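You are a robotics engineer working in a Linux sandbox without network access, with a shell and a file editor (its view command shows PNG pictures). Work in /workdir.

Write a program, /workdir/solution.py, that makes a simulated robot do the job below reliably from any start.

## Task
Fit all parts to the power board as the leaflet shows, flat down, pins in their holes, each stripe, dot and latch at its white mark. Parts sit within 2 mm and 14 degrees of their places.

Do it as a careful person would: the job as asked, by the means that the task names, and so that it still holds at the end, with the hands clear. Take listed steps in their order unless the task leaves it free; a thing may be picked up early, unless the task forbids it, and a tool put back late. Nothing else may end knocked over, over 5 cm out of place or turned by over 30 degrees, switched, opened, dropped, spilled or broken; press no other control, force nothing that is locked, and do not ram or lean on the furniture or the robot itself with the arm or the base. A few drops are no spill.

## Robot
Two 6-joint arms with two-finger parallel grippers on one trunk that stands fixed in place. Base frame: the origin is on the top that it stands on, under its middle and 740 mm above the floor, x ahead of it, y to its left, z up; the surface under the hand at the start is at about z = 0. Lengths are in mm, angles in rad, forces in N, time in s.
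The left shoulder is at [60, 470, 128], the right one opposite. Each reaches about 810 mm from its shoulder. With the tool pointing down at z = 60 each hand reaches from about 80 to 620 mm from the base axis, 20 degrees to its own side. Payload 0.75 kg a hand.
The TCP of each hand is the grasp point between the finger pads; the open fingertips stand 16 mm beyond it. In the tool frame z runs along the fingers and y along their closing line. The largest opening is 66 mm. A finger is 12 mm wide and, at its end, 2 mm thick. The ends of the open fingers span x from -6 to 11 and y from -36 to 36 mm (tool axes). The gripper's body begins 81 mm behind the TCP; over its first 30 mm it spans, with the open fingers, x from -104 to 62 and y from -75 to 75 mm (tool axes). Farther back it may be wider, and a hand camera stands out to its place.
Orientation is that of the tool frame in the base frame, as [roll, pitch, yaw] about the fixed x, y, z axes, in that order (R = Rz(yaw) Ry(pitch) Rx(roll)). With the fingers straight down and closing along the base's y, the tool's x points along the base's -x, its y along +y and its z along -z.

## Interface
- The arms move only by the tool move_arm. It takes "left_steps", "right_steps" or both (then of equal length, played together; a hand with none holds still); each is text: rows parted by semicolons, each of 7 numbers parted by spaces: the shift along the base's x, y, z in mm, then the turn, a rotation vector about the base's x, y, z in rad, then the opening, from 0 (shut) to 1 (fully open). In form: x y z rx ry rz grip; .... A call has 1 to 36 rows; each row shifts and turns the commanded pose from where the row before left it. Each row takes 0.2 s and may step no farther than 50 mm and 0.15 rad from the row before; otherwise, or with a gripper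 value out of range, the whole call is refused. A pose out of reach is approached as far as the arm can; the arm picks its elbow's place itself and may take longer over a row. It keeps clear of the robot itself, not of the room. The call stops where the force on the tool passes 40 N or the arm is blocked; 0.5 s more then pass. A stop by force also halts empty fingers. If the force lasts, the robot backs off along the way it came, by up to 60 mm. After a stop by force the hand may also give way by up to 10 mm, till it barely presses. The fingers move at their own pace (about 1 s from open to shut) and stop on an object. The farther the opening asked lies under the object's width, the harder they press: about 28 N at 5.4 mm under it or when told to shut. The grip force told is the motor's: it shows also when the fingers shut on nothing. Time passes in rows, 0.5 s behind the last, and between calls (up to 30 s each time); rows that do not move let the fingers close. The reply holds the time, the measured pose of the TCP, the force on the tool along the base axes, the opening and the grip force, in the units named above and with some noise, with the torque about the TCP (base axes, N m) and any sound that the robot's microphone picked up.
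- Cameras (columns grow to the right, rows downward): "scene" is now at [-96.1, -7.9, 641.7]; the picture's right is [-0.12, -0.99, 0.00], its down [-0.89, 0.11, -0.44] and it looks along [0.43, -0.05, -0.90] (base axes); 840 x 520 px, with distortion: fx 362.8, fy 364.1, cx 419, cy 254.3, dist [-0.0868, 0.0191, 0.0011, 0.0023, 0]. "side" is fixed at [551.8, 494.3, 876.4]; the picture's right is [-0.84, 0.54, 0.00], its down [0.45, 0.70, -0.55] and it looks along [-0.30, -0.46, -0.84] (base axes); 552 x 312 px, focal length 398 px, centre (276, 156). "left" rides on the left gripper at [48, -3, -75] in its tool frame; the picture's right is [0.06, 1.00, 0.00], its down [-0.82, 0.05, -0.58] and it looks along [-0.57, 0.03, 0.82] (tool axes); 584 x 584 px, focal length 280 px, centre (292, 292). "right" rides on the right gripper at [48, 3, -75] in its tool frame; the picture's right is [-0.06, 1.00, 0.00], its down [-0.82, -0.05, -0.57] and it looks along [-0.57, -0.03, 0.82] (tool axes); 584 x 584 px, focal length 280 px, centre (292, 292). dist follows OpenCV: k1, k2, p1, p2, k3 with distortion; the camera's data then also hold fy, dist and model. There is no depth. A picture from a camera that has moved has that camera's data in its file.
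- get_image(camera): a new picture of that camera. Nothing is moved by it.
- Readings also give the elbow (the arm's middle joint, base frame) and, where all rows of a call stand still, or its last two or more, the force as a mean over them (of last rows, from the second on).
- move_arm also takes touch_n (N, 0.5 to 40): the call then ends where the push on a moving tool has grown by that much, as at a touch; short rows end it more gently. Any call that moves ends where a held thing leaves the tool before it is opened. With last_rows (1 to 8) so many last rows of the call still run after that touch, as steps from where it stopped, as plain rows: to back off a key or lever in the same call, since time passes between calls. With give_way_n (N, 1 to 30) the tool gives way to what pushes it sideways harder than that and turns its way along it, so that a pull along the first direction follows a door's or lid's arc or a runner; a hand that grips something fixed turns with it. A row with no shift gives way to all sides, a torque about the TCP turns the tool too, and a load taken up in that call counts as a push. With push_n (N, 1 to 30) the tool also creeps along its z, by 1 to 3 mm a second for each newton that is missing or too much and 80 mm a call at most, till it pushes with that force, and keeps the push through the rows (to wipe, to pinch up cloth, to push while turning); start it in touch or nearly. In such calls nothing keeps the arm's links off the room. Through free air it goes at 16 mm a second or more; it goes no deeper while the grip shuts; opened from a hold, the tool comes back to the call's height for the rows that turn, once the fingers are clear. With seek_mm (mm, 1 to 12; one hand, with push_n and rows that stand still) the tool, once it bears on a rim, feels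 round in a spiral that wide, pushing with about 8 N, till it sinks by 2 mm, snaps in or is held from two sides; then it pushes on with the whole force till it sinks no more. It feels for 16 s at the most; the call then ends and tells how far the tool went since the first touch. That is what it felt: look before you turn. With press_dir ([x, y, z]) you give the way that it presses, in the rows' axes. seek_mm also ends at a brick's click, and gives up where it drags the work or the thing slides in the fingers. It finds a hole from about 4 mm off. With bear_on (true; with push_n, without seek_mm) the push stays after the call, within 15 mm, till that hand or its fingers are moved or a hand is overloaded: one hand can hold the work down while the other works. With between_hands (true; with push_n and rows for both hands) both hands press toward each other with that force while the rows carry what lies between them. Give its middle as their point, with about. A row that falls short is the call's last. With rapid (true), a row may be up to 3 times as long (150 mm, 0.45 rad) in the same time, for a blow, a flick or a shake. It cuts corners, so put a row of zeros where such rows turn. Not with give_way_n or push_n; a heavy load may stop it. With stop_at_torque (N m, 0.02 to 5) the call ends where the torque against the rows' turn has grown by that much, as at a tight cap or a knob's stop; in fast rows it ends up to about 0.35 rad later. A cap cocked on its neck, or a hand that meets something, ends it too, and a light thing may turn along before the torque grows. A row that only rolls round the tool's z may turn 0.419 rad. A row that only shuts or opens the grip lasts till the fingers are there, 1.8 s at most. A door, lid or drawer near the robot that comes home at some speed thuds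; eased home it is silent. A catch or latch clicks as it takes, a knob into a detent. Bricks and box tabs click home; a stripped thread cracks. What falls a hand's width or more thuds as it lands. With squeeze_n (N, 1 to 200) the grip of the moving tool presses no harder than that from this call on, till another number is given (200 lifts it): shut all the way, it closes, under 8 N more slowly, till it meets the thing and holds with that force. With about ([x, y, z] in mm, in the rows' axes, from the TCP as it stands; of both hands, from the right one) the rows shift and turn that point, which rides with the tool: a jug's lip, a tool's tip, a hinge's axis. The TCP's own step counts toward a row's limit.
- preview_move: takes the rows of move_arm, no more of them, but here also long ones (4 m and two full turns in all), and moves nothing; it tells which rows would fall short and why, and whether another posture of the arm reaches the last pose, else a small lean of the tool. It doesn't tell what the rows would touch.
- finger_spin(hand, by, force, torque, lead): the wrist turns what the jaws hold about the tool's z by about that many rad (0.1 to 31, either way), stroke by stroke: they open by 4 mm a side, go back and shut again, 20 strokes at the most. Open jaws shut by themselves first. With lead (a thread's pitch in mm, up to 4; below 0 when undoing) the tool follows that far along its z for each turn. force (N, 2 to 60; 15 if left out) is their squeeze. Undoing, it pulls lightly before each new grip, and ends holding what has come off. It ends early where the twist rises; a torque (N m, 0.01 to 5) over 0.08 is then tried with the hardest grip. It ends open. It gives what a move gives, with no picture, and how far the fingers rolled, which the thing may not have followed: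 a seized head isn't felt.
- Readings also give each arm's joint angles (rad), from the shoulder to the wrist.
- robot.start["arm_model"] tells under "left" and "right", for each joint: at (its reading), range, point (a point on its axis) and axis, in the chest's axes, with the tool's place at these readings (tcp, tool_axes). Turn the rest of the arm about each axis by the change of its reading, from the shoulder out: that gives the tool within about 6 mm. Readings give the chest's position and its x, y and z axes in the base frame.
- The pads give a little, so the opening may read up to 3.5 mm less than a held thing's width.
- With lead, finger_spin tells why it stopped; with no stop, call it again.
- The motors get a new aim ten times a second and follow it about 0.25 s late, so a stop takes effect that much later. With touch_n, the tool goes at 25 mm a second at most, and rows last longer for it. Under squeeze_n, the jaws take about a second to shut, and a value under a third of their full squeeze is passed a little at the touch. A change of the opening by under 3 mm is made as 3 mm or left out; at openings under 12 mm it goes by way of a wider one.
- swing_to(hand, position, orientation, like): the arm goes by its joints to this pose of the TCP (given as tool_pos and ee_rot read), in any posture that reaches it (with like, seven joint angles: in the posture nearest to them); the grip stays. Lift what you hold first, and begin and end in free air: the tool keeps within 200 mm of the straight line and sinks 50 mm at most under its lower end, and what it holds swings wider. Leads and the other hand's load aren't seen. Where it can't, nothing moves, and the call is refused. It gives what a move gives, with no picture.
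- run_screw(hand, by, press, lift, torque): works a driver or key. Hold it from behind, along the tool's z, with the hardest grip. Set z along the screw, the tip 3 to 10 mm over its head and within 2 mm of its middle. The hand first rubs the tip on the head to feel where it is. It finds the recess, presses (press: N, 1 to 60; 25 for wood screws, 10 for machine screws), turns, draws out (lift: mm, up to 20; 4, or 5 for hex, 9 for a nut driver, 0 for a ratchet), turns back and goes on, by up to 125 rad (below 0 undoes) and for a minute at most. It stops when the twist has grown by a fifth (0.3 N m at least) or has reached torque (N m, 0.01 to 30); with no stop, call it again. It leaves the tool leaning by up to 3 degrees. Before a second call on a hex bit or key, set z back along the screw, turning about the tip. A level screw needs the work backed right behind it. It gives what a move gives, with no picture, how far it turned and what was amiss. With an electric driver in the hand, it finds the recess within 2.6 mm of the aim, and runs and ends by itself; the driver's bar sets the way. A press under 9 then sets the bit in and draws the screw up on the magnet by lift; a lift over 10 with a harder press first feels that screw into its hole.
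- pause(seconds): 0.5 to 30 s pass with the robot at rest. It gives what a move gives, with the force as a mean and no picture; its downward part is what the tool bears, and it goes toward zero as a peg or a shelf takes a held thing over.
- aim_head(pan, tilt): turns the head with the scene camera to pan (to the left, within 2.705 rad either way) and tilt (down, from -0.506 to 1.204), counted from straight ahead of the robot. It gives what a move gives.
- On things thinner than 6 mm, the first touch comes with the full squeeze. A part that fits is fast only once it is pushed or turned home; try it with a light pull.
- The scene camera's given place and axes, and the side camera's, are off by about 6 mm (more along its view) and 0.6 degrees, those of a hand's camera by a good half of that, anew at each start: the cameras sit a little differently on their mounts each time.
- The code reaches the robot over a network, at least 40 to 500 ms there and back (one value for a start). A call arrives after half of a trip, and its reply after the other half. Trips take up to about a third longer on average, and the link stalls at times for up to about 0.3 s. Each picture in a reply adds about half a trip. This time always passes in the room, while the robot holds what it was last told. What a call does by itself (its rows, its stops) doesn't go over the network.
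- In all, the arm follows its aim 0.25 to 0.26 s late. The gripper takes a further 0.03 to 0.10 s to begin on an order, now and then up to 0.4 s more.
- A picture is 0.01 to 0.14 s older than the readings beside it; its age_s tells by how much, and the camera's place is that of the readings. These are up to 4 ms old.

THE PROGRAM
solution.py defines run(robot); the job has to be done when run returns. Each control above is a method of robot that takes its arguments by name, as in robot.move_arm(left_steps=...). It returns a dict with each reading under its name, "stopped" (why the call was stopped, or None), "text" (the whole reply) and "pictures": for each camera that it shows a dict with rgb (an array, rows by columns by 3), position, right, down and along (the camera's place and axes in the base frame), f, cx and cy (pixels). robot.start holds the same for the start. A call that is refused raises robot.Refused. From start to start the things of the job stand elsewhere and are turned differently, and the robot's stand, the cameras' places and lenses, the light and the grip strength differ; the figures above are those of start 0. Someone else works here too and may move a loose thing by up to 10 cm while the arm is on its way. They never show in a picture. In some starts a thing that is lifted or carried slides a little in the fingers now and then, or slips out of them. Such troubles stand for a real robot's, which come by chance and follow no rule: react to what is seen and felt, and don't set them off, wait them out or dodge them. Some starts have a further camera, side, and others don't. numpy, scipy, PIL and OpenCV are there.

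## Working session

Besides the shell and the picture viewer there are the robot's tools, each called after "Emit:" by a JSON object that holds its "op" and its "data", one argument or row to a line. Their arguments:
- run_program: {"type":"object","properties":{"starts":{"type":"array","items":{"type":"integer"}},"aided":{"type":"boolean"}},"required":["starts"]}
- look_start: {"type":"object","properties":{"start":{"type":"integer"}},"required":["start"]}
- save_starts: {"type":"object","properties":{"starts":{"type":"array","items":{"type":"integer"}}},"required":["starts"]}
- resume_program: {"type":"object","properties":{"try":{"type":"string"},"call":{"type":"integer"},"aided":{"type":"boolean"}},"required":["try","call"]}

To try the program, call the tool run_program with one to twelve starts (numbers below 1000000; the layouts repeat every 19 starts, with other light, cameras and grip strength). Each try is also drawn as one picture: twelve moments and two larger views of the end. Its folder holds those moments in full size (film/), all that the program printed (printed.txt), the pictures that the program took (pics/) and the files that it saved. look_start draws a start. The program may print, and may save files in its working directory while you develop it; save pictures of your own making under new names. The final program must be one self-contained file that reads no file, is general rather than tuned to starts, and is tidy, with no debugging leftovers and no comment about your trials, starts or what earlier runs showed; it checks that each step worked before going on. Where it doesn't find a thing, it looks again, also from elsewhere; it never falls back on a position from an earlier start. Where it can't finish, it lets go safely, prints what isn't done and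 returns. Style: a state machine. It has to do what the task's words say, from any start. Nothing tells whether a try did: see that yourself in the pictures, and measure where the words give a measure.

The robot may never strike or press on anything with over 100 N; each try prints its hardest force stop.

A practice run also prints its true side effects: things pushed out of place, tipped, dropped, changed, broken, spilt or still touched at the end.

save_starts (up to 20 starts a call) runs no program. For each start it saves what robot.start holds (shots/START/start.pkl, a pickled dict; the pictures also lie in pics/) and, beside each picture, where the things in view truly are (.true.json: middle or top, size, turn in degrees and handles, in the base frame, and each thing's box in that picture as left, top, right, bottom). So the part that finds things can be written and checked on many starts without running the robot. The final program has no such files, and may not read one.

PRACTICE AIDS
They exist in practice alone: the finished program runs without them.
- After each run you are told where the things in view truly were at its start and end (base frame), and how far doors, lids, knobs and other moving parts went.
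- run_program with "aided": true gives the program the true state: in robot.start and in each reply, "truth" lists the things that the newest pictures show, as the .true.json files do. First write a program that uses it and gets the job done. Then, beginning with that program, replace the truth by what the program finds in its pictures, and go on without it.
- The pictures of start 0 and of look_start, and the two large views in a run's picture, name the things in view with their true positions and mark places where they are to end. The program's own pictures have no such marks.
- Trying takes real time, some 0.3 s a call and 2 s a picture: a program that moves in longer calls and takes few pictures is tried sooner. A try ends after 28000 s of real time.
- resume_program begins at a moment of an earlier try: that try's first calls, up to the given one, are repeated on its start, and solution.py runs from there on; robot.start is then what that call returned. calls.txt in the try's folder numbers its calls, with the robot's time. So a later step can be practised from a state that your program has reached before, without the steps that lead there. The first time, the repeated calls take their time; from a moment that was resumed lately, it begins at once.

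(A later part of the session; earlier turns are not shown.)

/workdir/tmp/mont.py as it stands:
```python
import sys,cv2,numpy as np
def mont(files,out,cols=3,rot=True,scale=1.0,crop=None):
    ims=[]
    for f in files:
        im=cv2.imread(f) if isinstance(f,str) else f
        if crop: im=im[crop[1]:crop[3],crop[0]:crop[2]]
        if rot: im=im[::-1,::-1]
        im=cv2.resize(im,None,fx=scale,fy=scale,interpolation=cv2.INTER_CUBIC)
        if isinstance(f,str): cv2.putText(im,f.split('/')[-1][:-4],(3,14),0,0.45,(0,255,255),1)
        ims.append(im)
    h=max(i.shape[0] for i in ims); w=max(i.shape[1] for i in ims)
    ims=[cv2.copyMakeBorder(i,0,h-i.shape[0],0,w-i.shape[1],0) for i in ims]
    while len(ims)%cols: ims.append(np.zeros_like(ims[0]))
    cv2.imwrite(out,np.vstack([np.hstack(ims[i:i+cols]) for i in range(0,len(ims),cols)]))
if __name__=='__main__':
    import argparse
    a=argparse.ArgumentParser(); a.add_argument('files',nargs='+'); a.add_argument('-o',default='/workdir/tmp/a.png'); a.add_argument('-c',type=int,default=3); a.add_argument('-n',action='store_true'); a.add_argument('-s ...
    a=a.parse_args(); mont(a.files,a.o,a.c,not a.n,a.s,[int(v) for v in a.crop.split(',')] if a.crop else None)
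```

Emit:
{"op": "run_program", "data": {
  "starts": [0,2,3,4,5,6,7,8,9,10,11,12]
}}

```text
start 0: the program crashed; ended at 78 s after 52 calls; force stops 0; side effects: none; picture: runs/012_start0/film.png
truly, at the start (base frame, mm): power board middle [310.0, 10.0, 19.0], turned -90.0 degrees; mains connector middle [134.0, 234.0, 5.0], turned -56.0 degrees; output connector middle [430.0, -327.0, 6.0], turned 178.0 degrees; backlight connector middle [94.0, -184.0, 5.0], turned -18.0 degrees; relay middle [70.0, 115.0, 10.0], turned -26.0 degrees; drum choke middle [164.0, -52.0, 14.0], turned -81.0 degrees; film capacitor middle [164.0, 124.0, 14.0], turned -134.0 degrees; film capacitor middle [314.0, 336.0, 9.0], turned -1.0 degrees; line choke middle [305.0, 245.0, 23.0], turned -90.0 degrees; small transformer middle [305.0, 191.0, 21.0], turned 90.0 degrees; large transformer middle [441.0, 122.0, 23.0], turned 29.0 degrees; small capacitor middle [173.0, -351.0, 7.0], turned 9.0 degrees; small capacitor middle [471.0, -191.0, 13.0], turned 84.0 degrees; small capacitor middle [447.0, -260.0, 15.0], turned 3.0 degrees; small capacitor middle [317.0, -327.0, 6.0], turned -163.0 degrees; heat sink middle [390.0, 301.0, 28.0], turned 0.0 degrees
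truly, at the end (base frame, mm): power board middle [310.0, 10.0, 19.0], turned -90.0 degrees; mains connector middle [134.0, 234.0, 5.0], turned -56.0 degrees; output connector middle [430.0, -327.0, 6.0], turned 178.0 degrees; backlight connector middle [94.0, -184.0, 5.0], turned -18.0 degrees; relay middle [70.0, 115.0, 10.0], turned -26.0 degrees; drum choke middle [164.0, -52.0, 14.0], turned -81.0 degrees; film capacitor middle [164.0, 124.0, 14.0], turned -134.0 degrees; film capacitor middle [314.0, 336.0, 9.0], turned -1.0 degrees; line choke middle [305.0, 245.0, 23.0], turned -90.0 degrees; small transformer middle [305.0, 191.0, 21.0], turned 90.0 degrees; large transformer middle [441.0, 122.0, 23.0], turned 29.0 degrees; small capacitor middle [173.0, -351.0, 7.0], turned 9.0 degrees; small capacitor middle [471.0, -191.0, 13.0], turned 84.0 degrees; small capacitor middle [447.0, -260.0, 15.0], turned 3.0 degrees; small capacitor middle [317.0, -327.0, 6.0], turned -163.0 degrees; heat sink middle [390.0, 301.0, 28.0], turned 0.0 degrees
Traceback (most recent call last):
  File "solution.py", line 1373, in run
    v=look_at(a,room,rng,target,(250,280),lambda q,eyes: 0.15*abs(q-a.q).max(1)+8*(1-unit(eyes-target)[:,2]))
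  File "solution.py", line 1342, in look_at
    arm.move(path); return arm.look()
    ~~~~~~~~^^^^^^
  File "solution.py", line 1205, in move
    self.play(steps + [np.zeros(6)] * rest)
    ~~~~~~~~~^^^^^^^^^^^^^^^^^^^^^^^^^^^^^^
  File "solution.py", line 1190, in play
    raise Setback(self.reply['stopped'] or 'the arm fell short')
<run_path>.Setback: stopped in row 5 (right hand): the arm was blocked (upper arm on something outside); the commanded pose is now the measured one

start 2: the program crashed; ended at 83 s after 54 calls; force stops 0; side effects: none; picture: runs/012_start2/film.png
truly, at the start (base frame, mm): power board middle [360.0, 10.0, 19.0], turned -90.0 degrees; mains connector middle [204.0, 296.0, 8.0], turned -104.0 degrees; output connector middle [318.0, -269.0, 19.0], turned -11.0 degrees; backlight connector middle [188.0, -274.0, 5.0], turned -131.0 degrees; relay middle [270.0, 191.0, 20.0], turned 0.0 degrees; drum choke middle [218.0, 148.0, 14.0], turned 170.0 degrees; film capacitor middle [240.0, 16.0, 14.0], turned 80.0 degrees; film capacitor middle [355.0, 299.0, 22.0], turned 0.0 degrees; line choke middle [355.0, 245.0, 23.0], turned -90.0 degrees; small transformer middle [388.0, 197.0, 21.0], turned -90.0 degrees; large transformer middle [488.0, 194.0, 24.0], turned 108.0 degrees; small capacitor middle [209.0, -346.0, 7.0], turned -77.0 degrees; small capacitor middle [321.0, -178.0, 23.0], turned 0.0 degrees; small capacitor middle [355.0, -225.0, 22.0], turned 0.0 degrees; small capacitor middle [506.0, -316.0, 13.0], turned -175.0 degrees; heat sink middle [466.0, 361.0, 9.0], turned -24.0 degrees
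truly, at the end (base frame, mm): power board middle [360.0, 10.0, 19.0], turned -90.0 degrees; mains connector middle [204.0, 296.0, 8.0], turned -104.0 degrees; output connector middle [318.0, -269.0, 19.0], turned -11.0 degrees; backlight connector middle [188.0, -274.0, 5.0], turned -131.0 degrees; relay middle [270.0, 191.0, 20.0], turned 0.0 degrees; drum choke middle [218.0, 148.0, 14.0], turned 170.0 degrees; film capacitor middle [240.0, 16.0, 14.0], turned 80.0 degrees; film capacitor middle [355.0, 299.0, 22.0], turned 0.0 degrees; line choke middle [355.0, 245.0, 23.0], turned -90.0 degrees; small transformer middle [388.0, 197.0, 21.0], turned -90.0 degrees; large transformer middle [488.0, 194.0, 24.0], turned 108.0 degrees; small capacitor middle [209.0, -346.0, 7.0], turned -77.0 degrees; small capacitor middle [321.0, -178.0, 23.0], turned 0.0 degrees; small capacitor middle [355.0, -225.0, 22.0], turned 0.0 degrees; small capacitor middle [506.0, -316.0, 13.0], turned -175.0 degrees; heat sink middle [466.0, 361.0, 9.0], turned -24.0 degrees
Traceback (most recent call last):
  File "solution.py", line 1373, in run
    v=look_at(a,room,rng,target,(250,280),lambda q,eyes: 0.15*abs(q-a.q).max(1)+8*(1-unit(eyes-target)[:,2]))
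  File "solution.py", line 1342, in look_at
    arm.move(path); return arm.look()
    ~~~~~~~~^^^^^^
  File "solution.py", line 1205, in move
    self.play(steps + [np.zeros(6)] * rest)
    ~~~~~~~~~^^^^^^^^^^^^^^^^^^^^^^^^^^^^^^
  File "solution.py", line 1190, in play
    raise Setback(self.reply['stopped'] or 'the arm fell short')
<run_path>.Setback: stopped in row 6 (right hand): the arm was blocked (upper arm on something outside); the commanded pose is now the measured one

start 3: the program ran to its end; ended at 89 s after 62 calls; force stops 0; side effects: none; picture: runs/012_start3/film.png
truly, at the start (base frame, mm): power board middle [310.0, 10.0, 19.0], turned -90.0 degrees; mains connector middle [196.0, 336.0, 8.0], turned 179.0 degrees; output connector middle [312.0, -328.0, 6.0], turned 11.0 degrees; backlight connector middle [188.0, -410.0, 5.0], turned -10.0 degrees; relay middle [180.0, 195.0, 20.0], turned 35.0 degrees; drum choke middle [180.0, 36.0, 14.0], turned 37.0 degrees; film capacitor middle [154.0, 338.0, 10.0], turned 107.0 degrees; film capacitor middle [343.0, 260.0, 20.0], turned 177.0 degrees; line choke middle [305.0, 245.0, 23.0], turned -90.0 degrees; small transformer middle [438.0, -69.0, 19.0], turned -34.0 degrees; large transformer middle [438.0, 42.0, 23.0], turned 135.0 degrees; small capacitor middle [94.0, -193.0, 7.0], turned 110.0 degrees; small capacitor middle [357.0, -175.0, 23.0], turned -174.0 degrees; small capacitor middle [443.0, -291.0, 14.0], turned 45.0 degrees; small capacitor middle [364.0, -284.0, 23.0], turned -106.0 degrees; heat sink middle [314.0, 364.0, 9.0], turned 16.0 degrees
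truly, at the end (base frame, mm): power board middle [310.0, 10.0, 19.0], turned -90.0 degrees; mains connector middle [196.0, 336.0, 8.0], turned 179.0 degrees; output connector middle [312.0, -328.0, 6.0], turned 11.0 degrees; backlight connector middle [188.0, -410.0, 5.0], turned -10.0 degrees; relay middle [180.0, 195.0, 20.0], turned 35.0 degrees; drum choke middle [180.0, 36.0, 14.0], turned 37.0 degrees; film capacitor middle [154.0, 338.0, 10.0], turned 107.0 degrees; film capacitor middle [343.0, 260.0, 20.0], turned 177.0 degrees; line choke middle [305.0, 245.0, 23.0], turned -90.0 degrees; small transformer middle [438.0, -69.0, 19.0], turned -34.0 degrees; large transformer middle [438.0, 42.0, 23.0], turned 135.0 degrees; small capacitor middle [94.0, -193.0, 7.0], turned 110.0 degrees; small capacitor middle [357.0, -175.0, 23.0], turned -174.0 degrees; small capacitor middle [443.0, -291.0, 14.0], turned 45.0 degrees; small capacitor middle [364.0, -284.0, 23.0], turned -106.0 degrees; heat sink middle [314.0, 364.0, 9.0], turned 16.0 degrees

start 4: the program ran to its end; ended at 86 s after 62 calls; force stops 0; side effects: none; picture: runs/012_start4/film.png
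truly, at the start (base frame, mm): power board middle [360.0, -40.0, 19.0], turned -90.0 degrees; mains connector middle [252.0, 295.0, 6.0], turned -166.0 degrees; output connector middle [498.0, -323.0, 13.0], turned -124.0 degrees; backlight connector middle [299.0, -399.0, 5.0], turned -90.0 degrees; relay middle [121.0, 151.0, 10.0], turned 130.0 degrees; drum choke middle [195.0, -227.0, 7.0], turned -165.0 degrees; film capacitor middle [219.0, 73.0, 14.0], turned 9.0 degrees; film capacitor middle [355.0, 249.0, 22.0], turned 0.0 degrees; line choke middle [355.0, 195.0, 23.0], turned -90.0 degrees; small transformer middle [484.0, -28.0, 19.0], turned 166.0 degrees; large transformer middle [517.0, 178.0, 20.0], turned 30.0 degrees; small capacitor middle [150.0, -301.0, 7.0], turned -38.0 degrees; small capacitor middle [520.0, 37.0, 6.0], turned 151.0 degrees; small capacitor middle [355.0, -275.0, 22.0], turned 0.0 degrees; small capacitor middle [343.0, -431.0, 7.0], turned 92.0 degrees; heat sink middle [410.0, 308.0, 9.0], turned 179.0 degrees
truly, at the end (base frame, mm): power board middle [360.0, -40.0, 19.0], turned -90.0 degrees; mains connector middle [252.0, 295.0, 6.0], turned -166.0 degrees; output connector middle [498.0, -323.0, 13.0], turned -124.0 degrees; backlight connector middle [299.0, -399.0, 5.0], turned -90.0 degrees; relay middle [121.0, 151.0, 10.0], turned 130.0 degrees; drum choke middle [195.0, -227.0, 7.0], turned -165.0 degrees; film capacitor middle [219.0, 73.0, 14.0], turned 9.0 degrees; film capacitor middle [355.0, 249.0, 22.0], turned 0.0 degrees; line choke middle [355.0, 195.0, 23.0], turned -90.0 degrees; small transformer middle [484.0, -28.0, 19.0], turned 166.0 degrees; large transformer middle [517.0, 178.0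, 20.0], turned 30.0 degrees; small capacitor middle [150.0, -301.0, 7.0], turned -38.0 degrees; small capacitor middle [520.0, 37.0, 6.0], turned 151.0 degrees; small capacitor middle [355.0, -275.0, 22.0], turned 0.0 degrees; small capacitor middle [343.0, -431.0, 7.0], turned 92.0 degrees; heat sink middle [410.0, 308.0, 9.0], turned 179.0 degrees

start 5: the program ran to its end; ended at 91 s after 62 calls; force stops 0; side effects: none; picture: runs/012_start5/film.png
truly, at the start (base frame, mm): power board middle [360.0, -40.0, 19.0], turned -90.0 degrees; mains connector middle [223.0, 183.0, 14.0], turned -135.0 degrees; output connector middle [492.0, -270.0, 13.0], turned 106.0 degrees; backlight connector middle [196.0, -355.0, 5.0], turned 150.0 degrees; relay middle [204.0, 307.0, 8.0], turned 43.0 degrees; drum choke middle [238.0, -181.0, 14.0], turned -45.0 degrees; film capacitor middle [227.0, -42.0, 14.0], turned 73.0 degrees; film capacitor middle [355.0, 249.0, 22.0], turned 0.0 degrees; line choke middle [353.0, 301.0, 11.0], turned -86.0 degrees; small transformer middle [355.0, 141.0, 21.0], turned 90.0 degrees; large transformer middle [482.0, 149.0, 25.0], turned -42.0 degrees; small capacitor middle [155.0, -273.0, 7.0], turned 163.0 degrees; small capacitor middle [482.0, -203.0, 17.0], turned 77.0 degrees; small capacitor middle [524.0, -319.0, 6.0], turned 176.0 degrees; small capacitor middle [398.0, -323.0, 23.0], turned -45.0 degrees; heat sink middle [445.0, 320.0, 9.0], turned 173.0 degrees
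truly, at the end (base frame, mm): power board middle [360.0, -40.0, 19.0], turned -90.0 degrees; mains connector middle [223.0, 183.0, 14.0], turned -135.0 degrees; output connector middle [492.0, -270.0, 13.0], turned 106.0 degrees; backlight connector middle [196.0, -355.0, 5.0], turned 150.0 degrees; relay middle [204.0, 307.0, 8.0], turned 43.0 degrees; drum choke middle [238.0, -181.0, 14.0], turned -45.0 degrees; film capacitor middle [227.0, -42.0, 14.0], turned 73.0 degrees; film capacitor middle [355.0, 249.0, 22.0], turned 0.0 degrees; line choke middle [353.0, 301.0, 11.0], turned -86.0 degrees; small transformer middle [355.0, 141.0, 21.0], turned 90.0 degrees; large transformer middle [482.0, 149.0, 25.0], turned -42.0 degrees; small capacitor middle [155.0, -273.0, 7.0], turned 163.0 degrees; small capacitor middle [482.0, -203.0, 17.0], turned 77.0 degrees; small capacitor middle [524.0, -319.0, 6.0], turned 176.0 degrees; small capacitor middle [398.0, -323.0, 23.0], turned -45.0 degrees; heat sink middle [445.0, 320.0, 9.0], turned 173.0 degrees

start 6: the program ran to its end; ended at 77 s after 62 calls; force stops 0; side effects: none; picture: runs/012_start6/film.png
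truly, at the start (base frame, mm): power board middle [360.0, -40.0, 19.0], turned -90.0 degrees; mains connector middle [245.0, 66.0, 13.0], turned -43.0 degrees; output connector middle [488.0, -375.0, 5.0], turned -166.0 degrees; backlight connector middle [230.0, -267.0, 18.0], turned -24.0 degrees; relay middle [227.0, 115.0, 18.0], turned 12.0 degrees; drum choke middle [225.0, -124.0, 14.0], turned 81.0 degrees; film capacitor middle [161.0, 87.0, 6.0], turned -166.0 degrees; film capacitor middle [468.0, 286.0, 13.0], turned 30.0 degrees; line choke middle [355.0, 195.0, 23.0], turned -90.0 degrees; small transformer middle [458.0, 145.0, 21.0], turned -54.0 degrees; large transformer middle [484.0, 68.0, 23.0], turned -105.0 degrees; small capacitor middle [234.0, -371.0, 6.0], turned 30.0 degrees; small capacitor middle [355.0, -221.0, 22.0], turned -90.0 degrees; small capacitor middle [481.0, -333.0, 17.0], turned 83.0 degrees; small capacitor middle [414.0, -336.0, 23.0], turned -180.0 degrees; heat sink middle [362.0, 285.0, 16.0], turned -180.0 degrees
truly, at the end (base frame, mm): power board middle [360.0, -40.0, 19.0], turned -90.0 degrees; mains connector middle [245.0, 66.0, 13.0], turned -43.0 degrees; output connector middle [488.0, -375.0, 5.0], turned -166.0 degrees; backlight connector middle [230.0, -267.0, 18.0], turned -24.0 degrees; relay middle [227.0, 115.0, 18.0], turned 12.0 degrees; drum choke middle [225.0, -124.0, 14.0], turned 81.0 degrees; film capacitor middle [161.0, 87.0, 6.0], turned -166.0 degrees; film capacitor middle [468.0, 286.0, 13.0], turned 30.0 degrees; line choke middle [355.0, 195.0, 23.0], turned -90.0 degrees; small transformer middle [458.0, 145.0, 21.0], turned -54.0 degrees; large transformer middle [484.0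, 68.0, 23.0], turned -105.0 degrees; small capacitor middle [234.0, -371.0, 6.0], turned 30.0 degrees; small capacitor middle [355.0, -221.0, 22.0], turned -90.0 degrees; small capacitor middle [481.0, -333.0, 17.0], turned 83.0 degrees; small capacitor middle [414.0, -336.0, 23.0], turned -180.0 degrees; heat sink middle [362.0, 285.0, 16.0], turned -180.0 degrees

start 7: the program crashed; ended at 79 s after 54 calls; force stops 0; side effects: none; picture: runs/012_start7/film.png
truly, at the start (base frame, mm): power board middle [310.0, 10.0, 19.0], turned -90.0 degrees; mains connector middle [142.0, 327.0, 6.0], turned 107.0 degrees; output connector middle [429.0, -329.0, 6.0], turned -5.0 degrees; backlight connector middle [203.0, -342.0, 5.0], turned 47.0 degrees; relay middle [169.0, 73.0, 18.0], turned -14.0 degrees; drum choke middle [126.0, 14.0, 7.0], turned -141.0 degrees; film capacitor middle [156.0, -61.0, 12.0], turned -9.0 degrees; film capacitor middle [460.0, 281.0, 14.0], turned -84.0 degrees; line choke middle [305.0, 245.0, 23.0], turned -90.0 degrees; small transformer middle [366.0, 172.0, 21.0], turned -1.0 degrees; large transformer middle [432.0, 194.0, 25.0], turned 160.0 degrees; small capacitor middle [133.0, -244.0, 7.0], turned 29.0 degrees; small capacitor middle [420.0, 130.0, 15.0], turned -30.0 degrees; small capacitor middle [393.0, -321.0, 7.0], turned 83.0 degrees; small capacitor middle [468.0, -237.0, 6.0], turned 16.0 degrees; heat sink middle [390.0, 301.0, 28.0], turned 0.0 degrees
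truly, at the end (base frame, mm): power board middle [310.0, 10.0, 19.0], turned -90.0 degrees; mains connector middle [142.0, 327.0, 6.0], turned 107.0 degrees; output connector middle [429.0, -329.0, 6.0], turned -5.0 degrees; backlight connector middle [203.0, -342.0, 5.0], turned 47.0 degrees; relay middle [169.0, 73.0, 18.0], turned -14.0 degrees; drum choke middle [126.0, 14.0, 7.0], turned -141.0 degrees; film capacitor middle [156.0, -61.0, 12.0], turned -9.0 degrees; film capacitor middle [460.0, 281.0, 14.0], turned -84.0 degrees; line choke middle [305.0, 245.0, 23.0], turned -90.0 degrees; small transformer middle [366.0, 172.0, 21.0], turned -1.0 degrees; large transformer middle [432.0, 194.0, 25.0], turned 160.0 degrees; small capacitor middle [133.0, -244.0, 7.0], turned 29.0 degrees; small capacitor middle [420.0, 130.0, 15.0], turned -30.0 degrees; small capacitor middle [393.0, -321.0, 7.0], turned 83.0 degrees; small capacitor middle [468.0, -237.0, 6.0], turned 16.0 degrees; heat sink middle [390.0, 301.0, 28.0], turned 0.0 degrees
Traceback (most recent call last):
  File "solution.py", line 1373, in run
    v=look_at(a,room,rng,target,(250,280),lambda q,eyes: 0.15*abs(q-a.q).max(1)+8*(1-unit(eyes-target)[:,2]))
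  File "solution.py", line 1342, in look_at
    arm.move(path); return arm.look()
    ~~~~~~~~^^^^^^
  File "solution.py", line 1205, in move
    self.play(steps + [np.zeros(6)] * rest)
    ~~~~~~~~~^^^^^^^^^^^^^^^^^^^^^^^^^^^^^^
  File "solution.py", line 1190, in play
    raise Setback(self.reply['stopped'] or 'the arm fell short')
<run_path>.Setback: stopped in row 4 (right hand): the arm was blocked (upper arm on something outside); the commanded pose is now the measured one

start 8: the program ran to its end; ended at 85 s after 62 calls; force stops 0; side effects: none; picture: runs/012_start8/film.png
truly, at the start (base frame, mm): power board middle [253.0, -42.0, 19.0], turned -159.0 degrees; mains connector middle [155.0, 126.0, 7.0], turned 93.0 degrees; output connector middle [324.0, -379.0, 6.0], turned 17.0 degrees; backlight connector middle [222.0, -409.0, 5.0], turned 8.0 degrees; relay middle [50.0, 79.0, 10.0], turned 26.0 degrees; drum choke middle [145.0, -220.0, 6.0], turned -87.0 degrees; film capacitor middle [153.0, 273.0, 11.0], turned 0.0 degrees; film capacitor middle [390.0, 301.0, 12.0], turned -174.0 degrees; line choke middle [470.0, 259.0, 12.0], turned 94.0 degrees; small transformer middle [453.0, 128.0, 19.0], turned -13.0 degrees; large transformer middle [390.0, 141.0, 25.0], turned -90.0 degrees; small capacitor middle [94.0, -291.0, 7.0], turned 17.0 degrees; small capacitor middle [451.0, -16.0, 14.0], turned -108.0 degrees; small capacitor middle [281.0, -366.0, 11.0], turned 172.0 degrees; small capacitor middle [470.0, -323.0, 10.0], turned -140.0 degrees; heat sink middle [354.0, 306.0, 9.0], turned -20.0 degrees
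truly, at the end (base frame, mm): power board middle [253.0, -42.0, 19.0], turned -159.0 degrees; mains connector middle [155.0, 126.0, 7.0], turned 93.0 degrees; output connector middle [324.0, -379.0, 6.0], turned 17.0 degrees; backlight connector middle [222.0, -409.0, 5.0], turned 8.0 degrees; relay middle [50.0, 79.0, 10.0], turned 26.0 degrees; drum choke middle [145.0, -220.0, 6.0], turned -87.0 degrees; film capacitor middle [153.0, 273.0, 11.0], turned 0.0 degrees; film capacitor middle [390.0, 301.0, 12.0], turned -174.0 degrees; line choke middle [470.0, 259.0, 12.0], turned 94.0 degrees; small transformer middle [453.0, 128.0, 19.0], turned -13.0 degrees; large transformer middle [390.0, 141.0, 25.0], turned -90.0 degrees; small capacitor middle [94.0, -291.0, 7.0], turned 17.0 degrees; small capacitor middle [451.0, -16.0, 14.0], turned -108.0 degrees; small capacitor middle [281.0, -366.0, 11.0], turned 172.0 degrees; small capacitor middle [470.0, -323.0, 10.0], turned -140.0 degrees; heat sink middle [354.0, 306.0, 9.0], turned -20.0 degrees

start 9: the program crashed; ended at 68 s after 52 calls; force stops 0; side effects: none; picture: runs/012_start9/film.png
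truly, at the start (base frame, mm): power board middle [310.0, 10.0, 19.0], turned -90.0 degrees; mains connector middle [202.0, 356.0, 9.0], turned 0.0 degrees; output connector middle [471.0, -290.0, 9.0], turned -73.0 degrees; backlight connector middle [125.0, -336.0, 5.0], turned 50.0 degrees; relay middle [98.0, 258.0, 10.0], turned -8.0 degrees; drum choke middle [82.0, -107.0, 7.0], turned 25.0 degrees; film capacitor middle [165.0, 16.0, 14.0], turned -17.0 degrees; film capacitor middle [305.0, 299.0, 22.0], turned 0.0 degrees; line choke middle [305.0, 245.0, 23.0], turned -90.0 degrees; small transformer middle [305.0, 191.0, 21.0], turned 90.0 degrees; large transformer middle [437.0, 181.0, 25.0], turned -47.0 degrees; small capacitor middle [228.0, -327.0, 6.0], turned -1.0 degrees; small capacitor middle [421.0, -76.0, 14.0], turned -139.0 degrees; small capacitor middle [305.0, -225.0, 22.0], turned 0.0 degrees; small capacitor middle [268.0, -315.0, 12.0], turned 169.0 degrees; heat sink middle [390.0, 302.0, 28.0], turned 0.0 degrees
truly, at the end (base frame, mm): power board middle [310.0, 10.0, 19.0], turned -90.0 degrees; mains connector middle [202.0, 356.0, 9.0], turned 0.0 degrees; output connector middle [471.0, -290.0, 9.0], turned -73.0 degrees; backlight connector middle [125.0, -336.0, 5.0], turned 50.0 degrees; relay middle [98.0, 258.0, 10.0], turned -8.0 degrees; drum choke middle [82.0, -107.0, 7.0], turned 25.0 degrees; film capacitor middle [165.0, 16.0, 14.0], turned -17.0 degrees; film capacitor middle [305.0, 299.0, 22.0], turned 0.0 degrees; line choke middle [305.0, 245.0, 23.0], turned -90.0 degrees; small transformer middle [305.0, 191.0, 21.0], turned 90.0 degrees; large transformer middle [437.0, 181.0, 25.0], turned -47.0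 degrees; small capacitor middle [228.0, -327.0, 6.0], turned -1.0 degrees; small capacitor middle [421.0, -76.0, 14.0], turned -139.0 degrees; small capacitor middle [305.0, -225.0, 22.0], turned 0.0 degrees; small capacitor middle [268.0, -315.0, 12.0], turned 169.0 degrees; heat sink middle [390.0, 302.0, 28.0], turned 0.0 degrees
Traceback (most recent call last):
  File "solution.py", line 1373, in run
    v=look_at(a,room,rng,target,(250,280),lambda q,eyes: 0.15*abs(q-a.q).max(1)+8*(1-unit(eyes-target)[:,2]))
  File "solution.py", line 1342, in look_at
    arm.move(path); return arm.look()
    ~~~~~~~~^^^^^^
  File "solution.py", line 1205, in move
    self.play(steps + [np.zeros(6)] * rest)
    ~~~~~~~~~^^^^^^^^^^^^^^^^^^^^^^^^^^^^^^
  File "solution.py", line 1190, in play
    raise Setback(self.reply['stopped'] or 'the arm fell short')
<run_path>.Setback: stopped in row 4 (right hand): the arm was blocked (upper arm on something outside); the commanded pose is now the measured one

start 10: the program crashed; ended at 91 s after 52 calls; force stops 0; side effects: none; picture: runs/012_start10/film.png
truly, at the start (base frame, mm): power board middle [310.0, 10.0, 19.0], turned -90.0 degrees; mains connector middle [130.0, 87.0, 6.0], turned 80.0 degrees; output connector middle [447.0, -238.0, 13.0], turned -172.0 degrees; backlight connector middle [172.0, -242.0, 14.0], turned -82.0 degrees; relay middle [143.0, 239.0, 10.0], turned 8.0 degrees; drum choke middle [207.0, -38.0, 14.0], turned -117.0 degrees; film capacitor middle [108.0, -12.0, 6.0], turned 30.0 degrees; film capacitor middle [450.0, 291.0, 14.0], turned -146.0 degrees; line choke middle [305.0, 245.0, 23.0], turned -90.0 degrees; small transformer middle [427.0, 68.0, 19.0], turned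 -88.0 degrees; large transformer middle [390.0, 191.0, 25.0], turned -90.0 degrees; small capacitor middle [253.0, -387.0, 7.0], turned -141.0 degrees; small capacitor middle [443.0, -67.0, 14.0], turned -52.0 degrees; small capacitor middle [342.0, -269.0, 23.0], turned -180.0 degrees; small capacitor middle [381.0, -270.0, 23.0], turned -143.0 degrees; heat sink middle [404.0, 358.0, 9.0], turned -159.0 degrees
truly, at the end (base frame, mm): power board middle [310.0, 10.0, 19.0], turned -90.0 degrees; mains connector middle [130.0, 87.0, 6.0], turned 80.0 degrees; output connector middle [447.0, -238.0, 13.0], turned -172.0 degrees; backlight connector middle [172.0, -242.0, 14.0], turned -82.0 degrees; relay middle [143.0, 239.0, 10.0], turned 8.0 degrees; drum choke middle [207.0, -38.0, 14.0], turned -117.0 degrees; film capacitor middle [108.0, -12.0, 6.0], turned 30.0 degrees; film capacitor middle [450.0, 291.0, 14.0], turned -146.0 degrees; line choke middle [305.0, 245.0, 23.0], turned -90.0 degrees; small transformer middle [427.0, 68.0, 19.0], turned -88.0 degrees; large transformer middle [390.0, 191.0, 25.0], turned -90.0 degrees; small capacitor middle [253.0, -387.0, 7.0], turned -141.0 degrees; small capacitor middle [443.0, -67.0, 14.0], turned -52.0 degrees; small capacitor middle [342.0, -269.0, 23.0], turned -180.0 degrees; small capacitor middle [381.0, -270.0, 23.0], turned -143.0 degrees; heat sink middle [404.0, 358.0, 9.0], turned -159.0 degrees
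Traceback (most recent call last):
  File "solution.py", line 1373, in run
    v=look_at(a,room,rng,target,(250,280),lambda q,eyes: 0.15*abs(q-a.q).max(1)+8*(1-unit(eyes-target)[:,2]))
  File "solution.py", line 1342, in look_at
    arm.move(path); return arm.look()
    ~~~~~~~~^^^^^^
  File "solution.py", line 1205, in move
    self.play(steps + [np.zeros(6)] * rest)
    ~~~~~~~~~^^^^^^^^^^^^^^^^^^^^^^^^^^^^^^
  File "solution.py", line 1190, in play
    raise Setback(self.reply['stopped'] or 'the arm fell short')
<run_path>.Setback: stopped in row 4 (right hand): the arm was blocked (upper arm on something outside); the commanded pose is now the measured one

start 11: the program ran to its end; ended at 82 s after 62 calls; force stops 0; side effects: none; picture: runs/012_start11/film.png
truly, at the start (base frame, mm): power board middle [360.0, -40.0, 19.0], turned -90.0 degrees; mains connector middle [118.0, 158.0, 5.0], turned -74.0 degrees; output connector middle [499.0, -310.0, 13.0], turned 127.0 degrees; backlight connector middle [293.0, -415.0, 5.0], turned -4.0 degrees; relay middle [197.0, 209.0, 10.0], turned -5.0 degrees; drum choke middle [157.0, -165.0, 7.0], turned -156.0 degrees; film capacitor middle [194.0, 168.0, 9.0], turned 41.0 degrees; film capacitor middle [309.0, 272.0, 20.0], turned 93.0 degrees; line choke middle [355.0, 195.0, 23.0], turned -90.0 degrees; small transformer middle [429.0, 137.0, 21.0], turned -110.0 degrees; large transformer middle [517.0, 24.0, 20.0], turned 152.0 degrees; small capacitor middle [227.0, -265.0, 17.0], turned -89.0 degrees; small capacitor middle [474.0, -173.0, 14.0], turned -8.0 degrees; small capacitor middle [318.0, -333.0, 23.0], turned 0.0 degrees; small capacitor middle [483.0, -388.0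, 7.0], turned 168.0 degrees; heat sink middle [440.0, 251.0, 28.0], turned 0.0 degrees
truly, at the end (base frame, mm): power board middle [360.0, -40.0, 19.0], turned -90.0 degrees; mains connector middle [118.0, 158.0, 5.0], turned -74.0 degrees; output connector middle [499.0, -310.0, 13.0], turned 127.0 degrees; backlight connector middle [293.0, -415.0, 5.0], turned -4.0 degrees; relay middle [197.0, 209.0, 10.0], turned -5.0 degrees; drum choke middle [157.0, -165.0, 7.0], turned -156.0 degrees; film capacitor middle [194.0, 168.0, 9.0], turned 41.0 degrees; film capacitor middle [309.0, 272.0, 20.0], turned 93.0 degrees; line choke middle [355.0, 195.0, 23.0], turned -90.0 degrees; small transformer middle [429.0, 137.0, 21.0], turned -110.0 degrees; large transformer middle [517.0, 24.0, 20.0], turned 152.0 degrees; small capacitor middle [227.0, -265.0, 17.0], turned -89.0 degrees; small capacitor middle [474.0, -173.0, 14.0], turned -8.0 degrees; small capacitor middle [318.0, -333.0, 23.0], turned 0.0 degrees; small capacitor middle [483.0, -388.0, 7.0], turned 168.0 degrees; heat sink middle [440.0, 251.0, 28.0], turned 0.0 degrees

start 12: the program ran to its end; ended at 89 s after 62 calls; force stops 0; side effects: none; picture: runs/012_start12/film.png
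truly, at the start (base frame, mm): power board middle [360.0, -40.0, 19.0], turned -90.0 degrees; mains connector middle [158.0, 118.0, 5.0], turned 34.0 degrees; output connector middle [485.0, -382.0, 13.0], turned 128.0 degrees; backlight connector middle [194.0, -311.0, 9.0], turned 119.0 degrees; relay middle [247.0, 42.0, 18.0], turned 114.0 degrees; drum choke middle [219.0, -242.0, 14.0], turned 2.0 degrees; film capacitor middle [164.0, 177.0, 6.0], turned -72.0 degrees; film capacitor middle [510.0, 220.0, 14.0], turned -97.0 degrees; line choke middle [298.0, 301.0, 8.0], turned 16.0 degrees; small transformer middle [520.0, 33.0, 11.0], turned 121.0 degrees; large transformer middle [477.0, 140.0, 25.0], turned -158.0 degrees; small capacitor middle [267.0, -410.0, 7.0], turned -45.0 degrees; small capacitor middle [465.0, -107.0, 14.0], turned -154.0 degrees; small capacitor middle [360.0, -369.0, 8.0], turned -178.0 degrees; small capacitor middle [526.0, -316.0, 7.0], turned 179.0 degrees; heat sink middle [401.0, 310.0, 9.0], turned 24.0 degrees
truly, at the end (base frame, mm): power board middle [360.0, -40.0, 19.0], turned -90.0 degrees; mains connector middle [158.0, 118.0, 5.0], turned 34.0 degrees; output connector middle [485.0, -382.0, 13.0], turned 128.0 degrees; backlight connector middle [194.0, -311.0, 9.0], turned 119.0 degrees; relay middle [247.0, 42.0, 18.0], turned 114.0 degrees; drum choke middle [219.0, -242.0, 14.0], turned 2.0 degrees; film capacitor middle [164.0, 177.0, 6.0], turned -72.0 degrees; film capacitor middle [510.0, 220.0, 14.0], turned -97.0 degrees; line choke middle [298.0, 301.0, 8.0], turned 16.0 degrees; small transformer middle [520.0, 33.0, 11.0], turned 121.0 degrees; large transformer middle [477.0, 140.0,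 25.0], turned -158.0 degrees; small capacitor middle [267.0, -410.0, 7.0], turned -45.0 degrees; small capacitor middle [465.0, -107.0, 14.0], turned -154.0 degrees; small capacitor middle [360.0, -369.0, 8.0], turned -178.0 degrees; small capacitor middle [526.0, -316.0, 7.0], turned 179.0 degrees; heat sink middle [401.0, 310.0, 9.0], turned 24.0 degrees
```

```bash
cd /workdir; for s in 0 2 7 9 10; do tail -n 1 runs/012_start$s/out.txt | cut -c1-110; done; grep 'right survey' runs/012_start3/out.txt | cut -c1-110; ls runs/012_start9/film; python3 tmp/mont.py -n -c 2 -s 0.8 -o tmp/a.png $(ls runs/012_start9/film/* | tail -n 2)
```

```text
right survey [ 0.54 -0.39  2.14 -0.22  0.99 -2.51] [ 345.87 -345.31  193.65] [ 358.38 -348.34  288.22] 74.9
right survey [ 0.34 -0.51  2.27  0.23  1.17  2.18] [ 272.   -348.18  172.33] [ 283.67 -328.11  258.59] 80.9
right survey [ 0.39 -0.56  2.21  0.25  1.36  2.38] [ 241.45 -341.42  197.01] [ 259.02 -323.79  272.48] 76.7
right survey [ 0.49 -0.14  1.8  -0.17  1.48 -2.34] [ 350.8  -355.47  209.13] [ 389.52 -362.86  281.98] 65.8
right survey [ 0.6  -0.43  2.27 -0.52  0.87 -2.27] [ 355.8  -356.16  184.4 ] [ 351.91 -361.9   273.86] 88.4
right survey [ 0.95  0.47  1.09 -0.26  1.37 -2.08] [404.66 -68.24 185.94] [431.86 -78.66 276.67] 67.3
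right survey [ 0.82  0.22  1.5  -0.44  1.49 -1.89] [ 394.33 -230.27  179.73] [ 423.01 -224.82  270.44] 69.5
right survey [ 0.58 -0.07  1.82 -0.28  1.41 -1.72] [ 360.71 -332.35  183.78] [ 388.28 -353.93  272.41] 71.5
right survey [ 1.08 -0.3   2.07 -0.32  1.6  -0.88] [ 207.45 -308.08  184.18] [ 218.47 -327.56  276.81] 73.5
right survey [ 1.2  -0.04  1.88  0.04  1.71 -0.04] [ 135.51 -226.59  170.42] [ 139.87 -246.9   263.42] 76.2
right survey [ 1.18 -0.07  1.95  0.41  1.    1.78] [136.36 -93.01 166.83] [121.58 -93.63 260.97] 80.9
00_0s.png
01_5s.png
02_5s.png
03_20s.png
04_27s.png
05_32s.png
06_38s.png
07_44s.png
08_49s.png
09_60s.png
10_66s.png
11_68s.png
```

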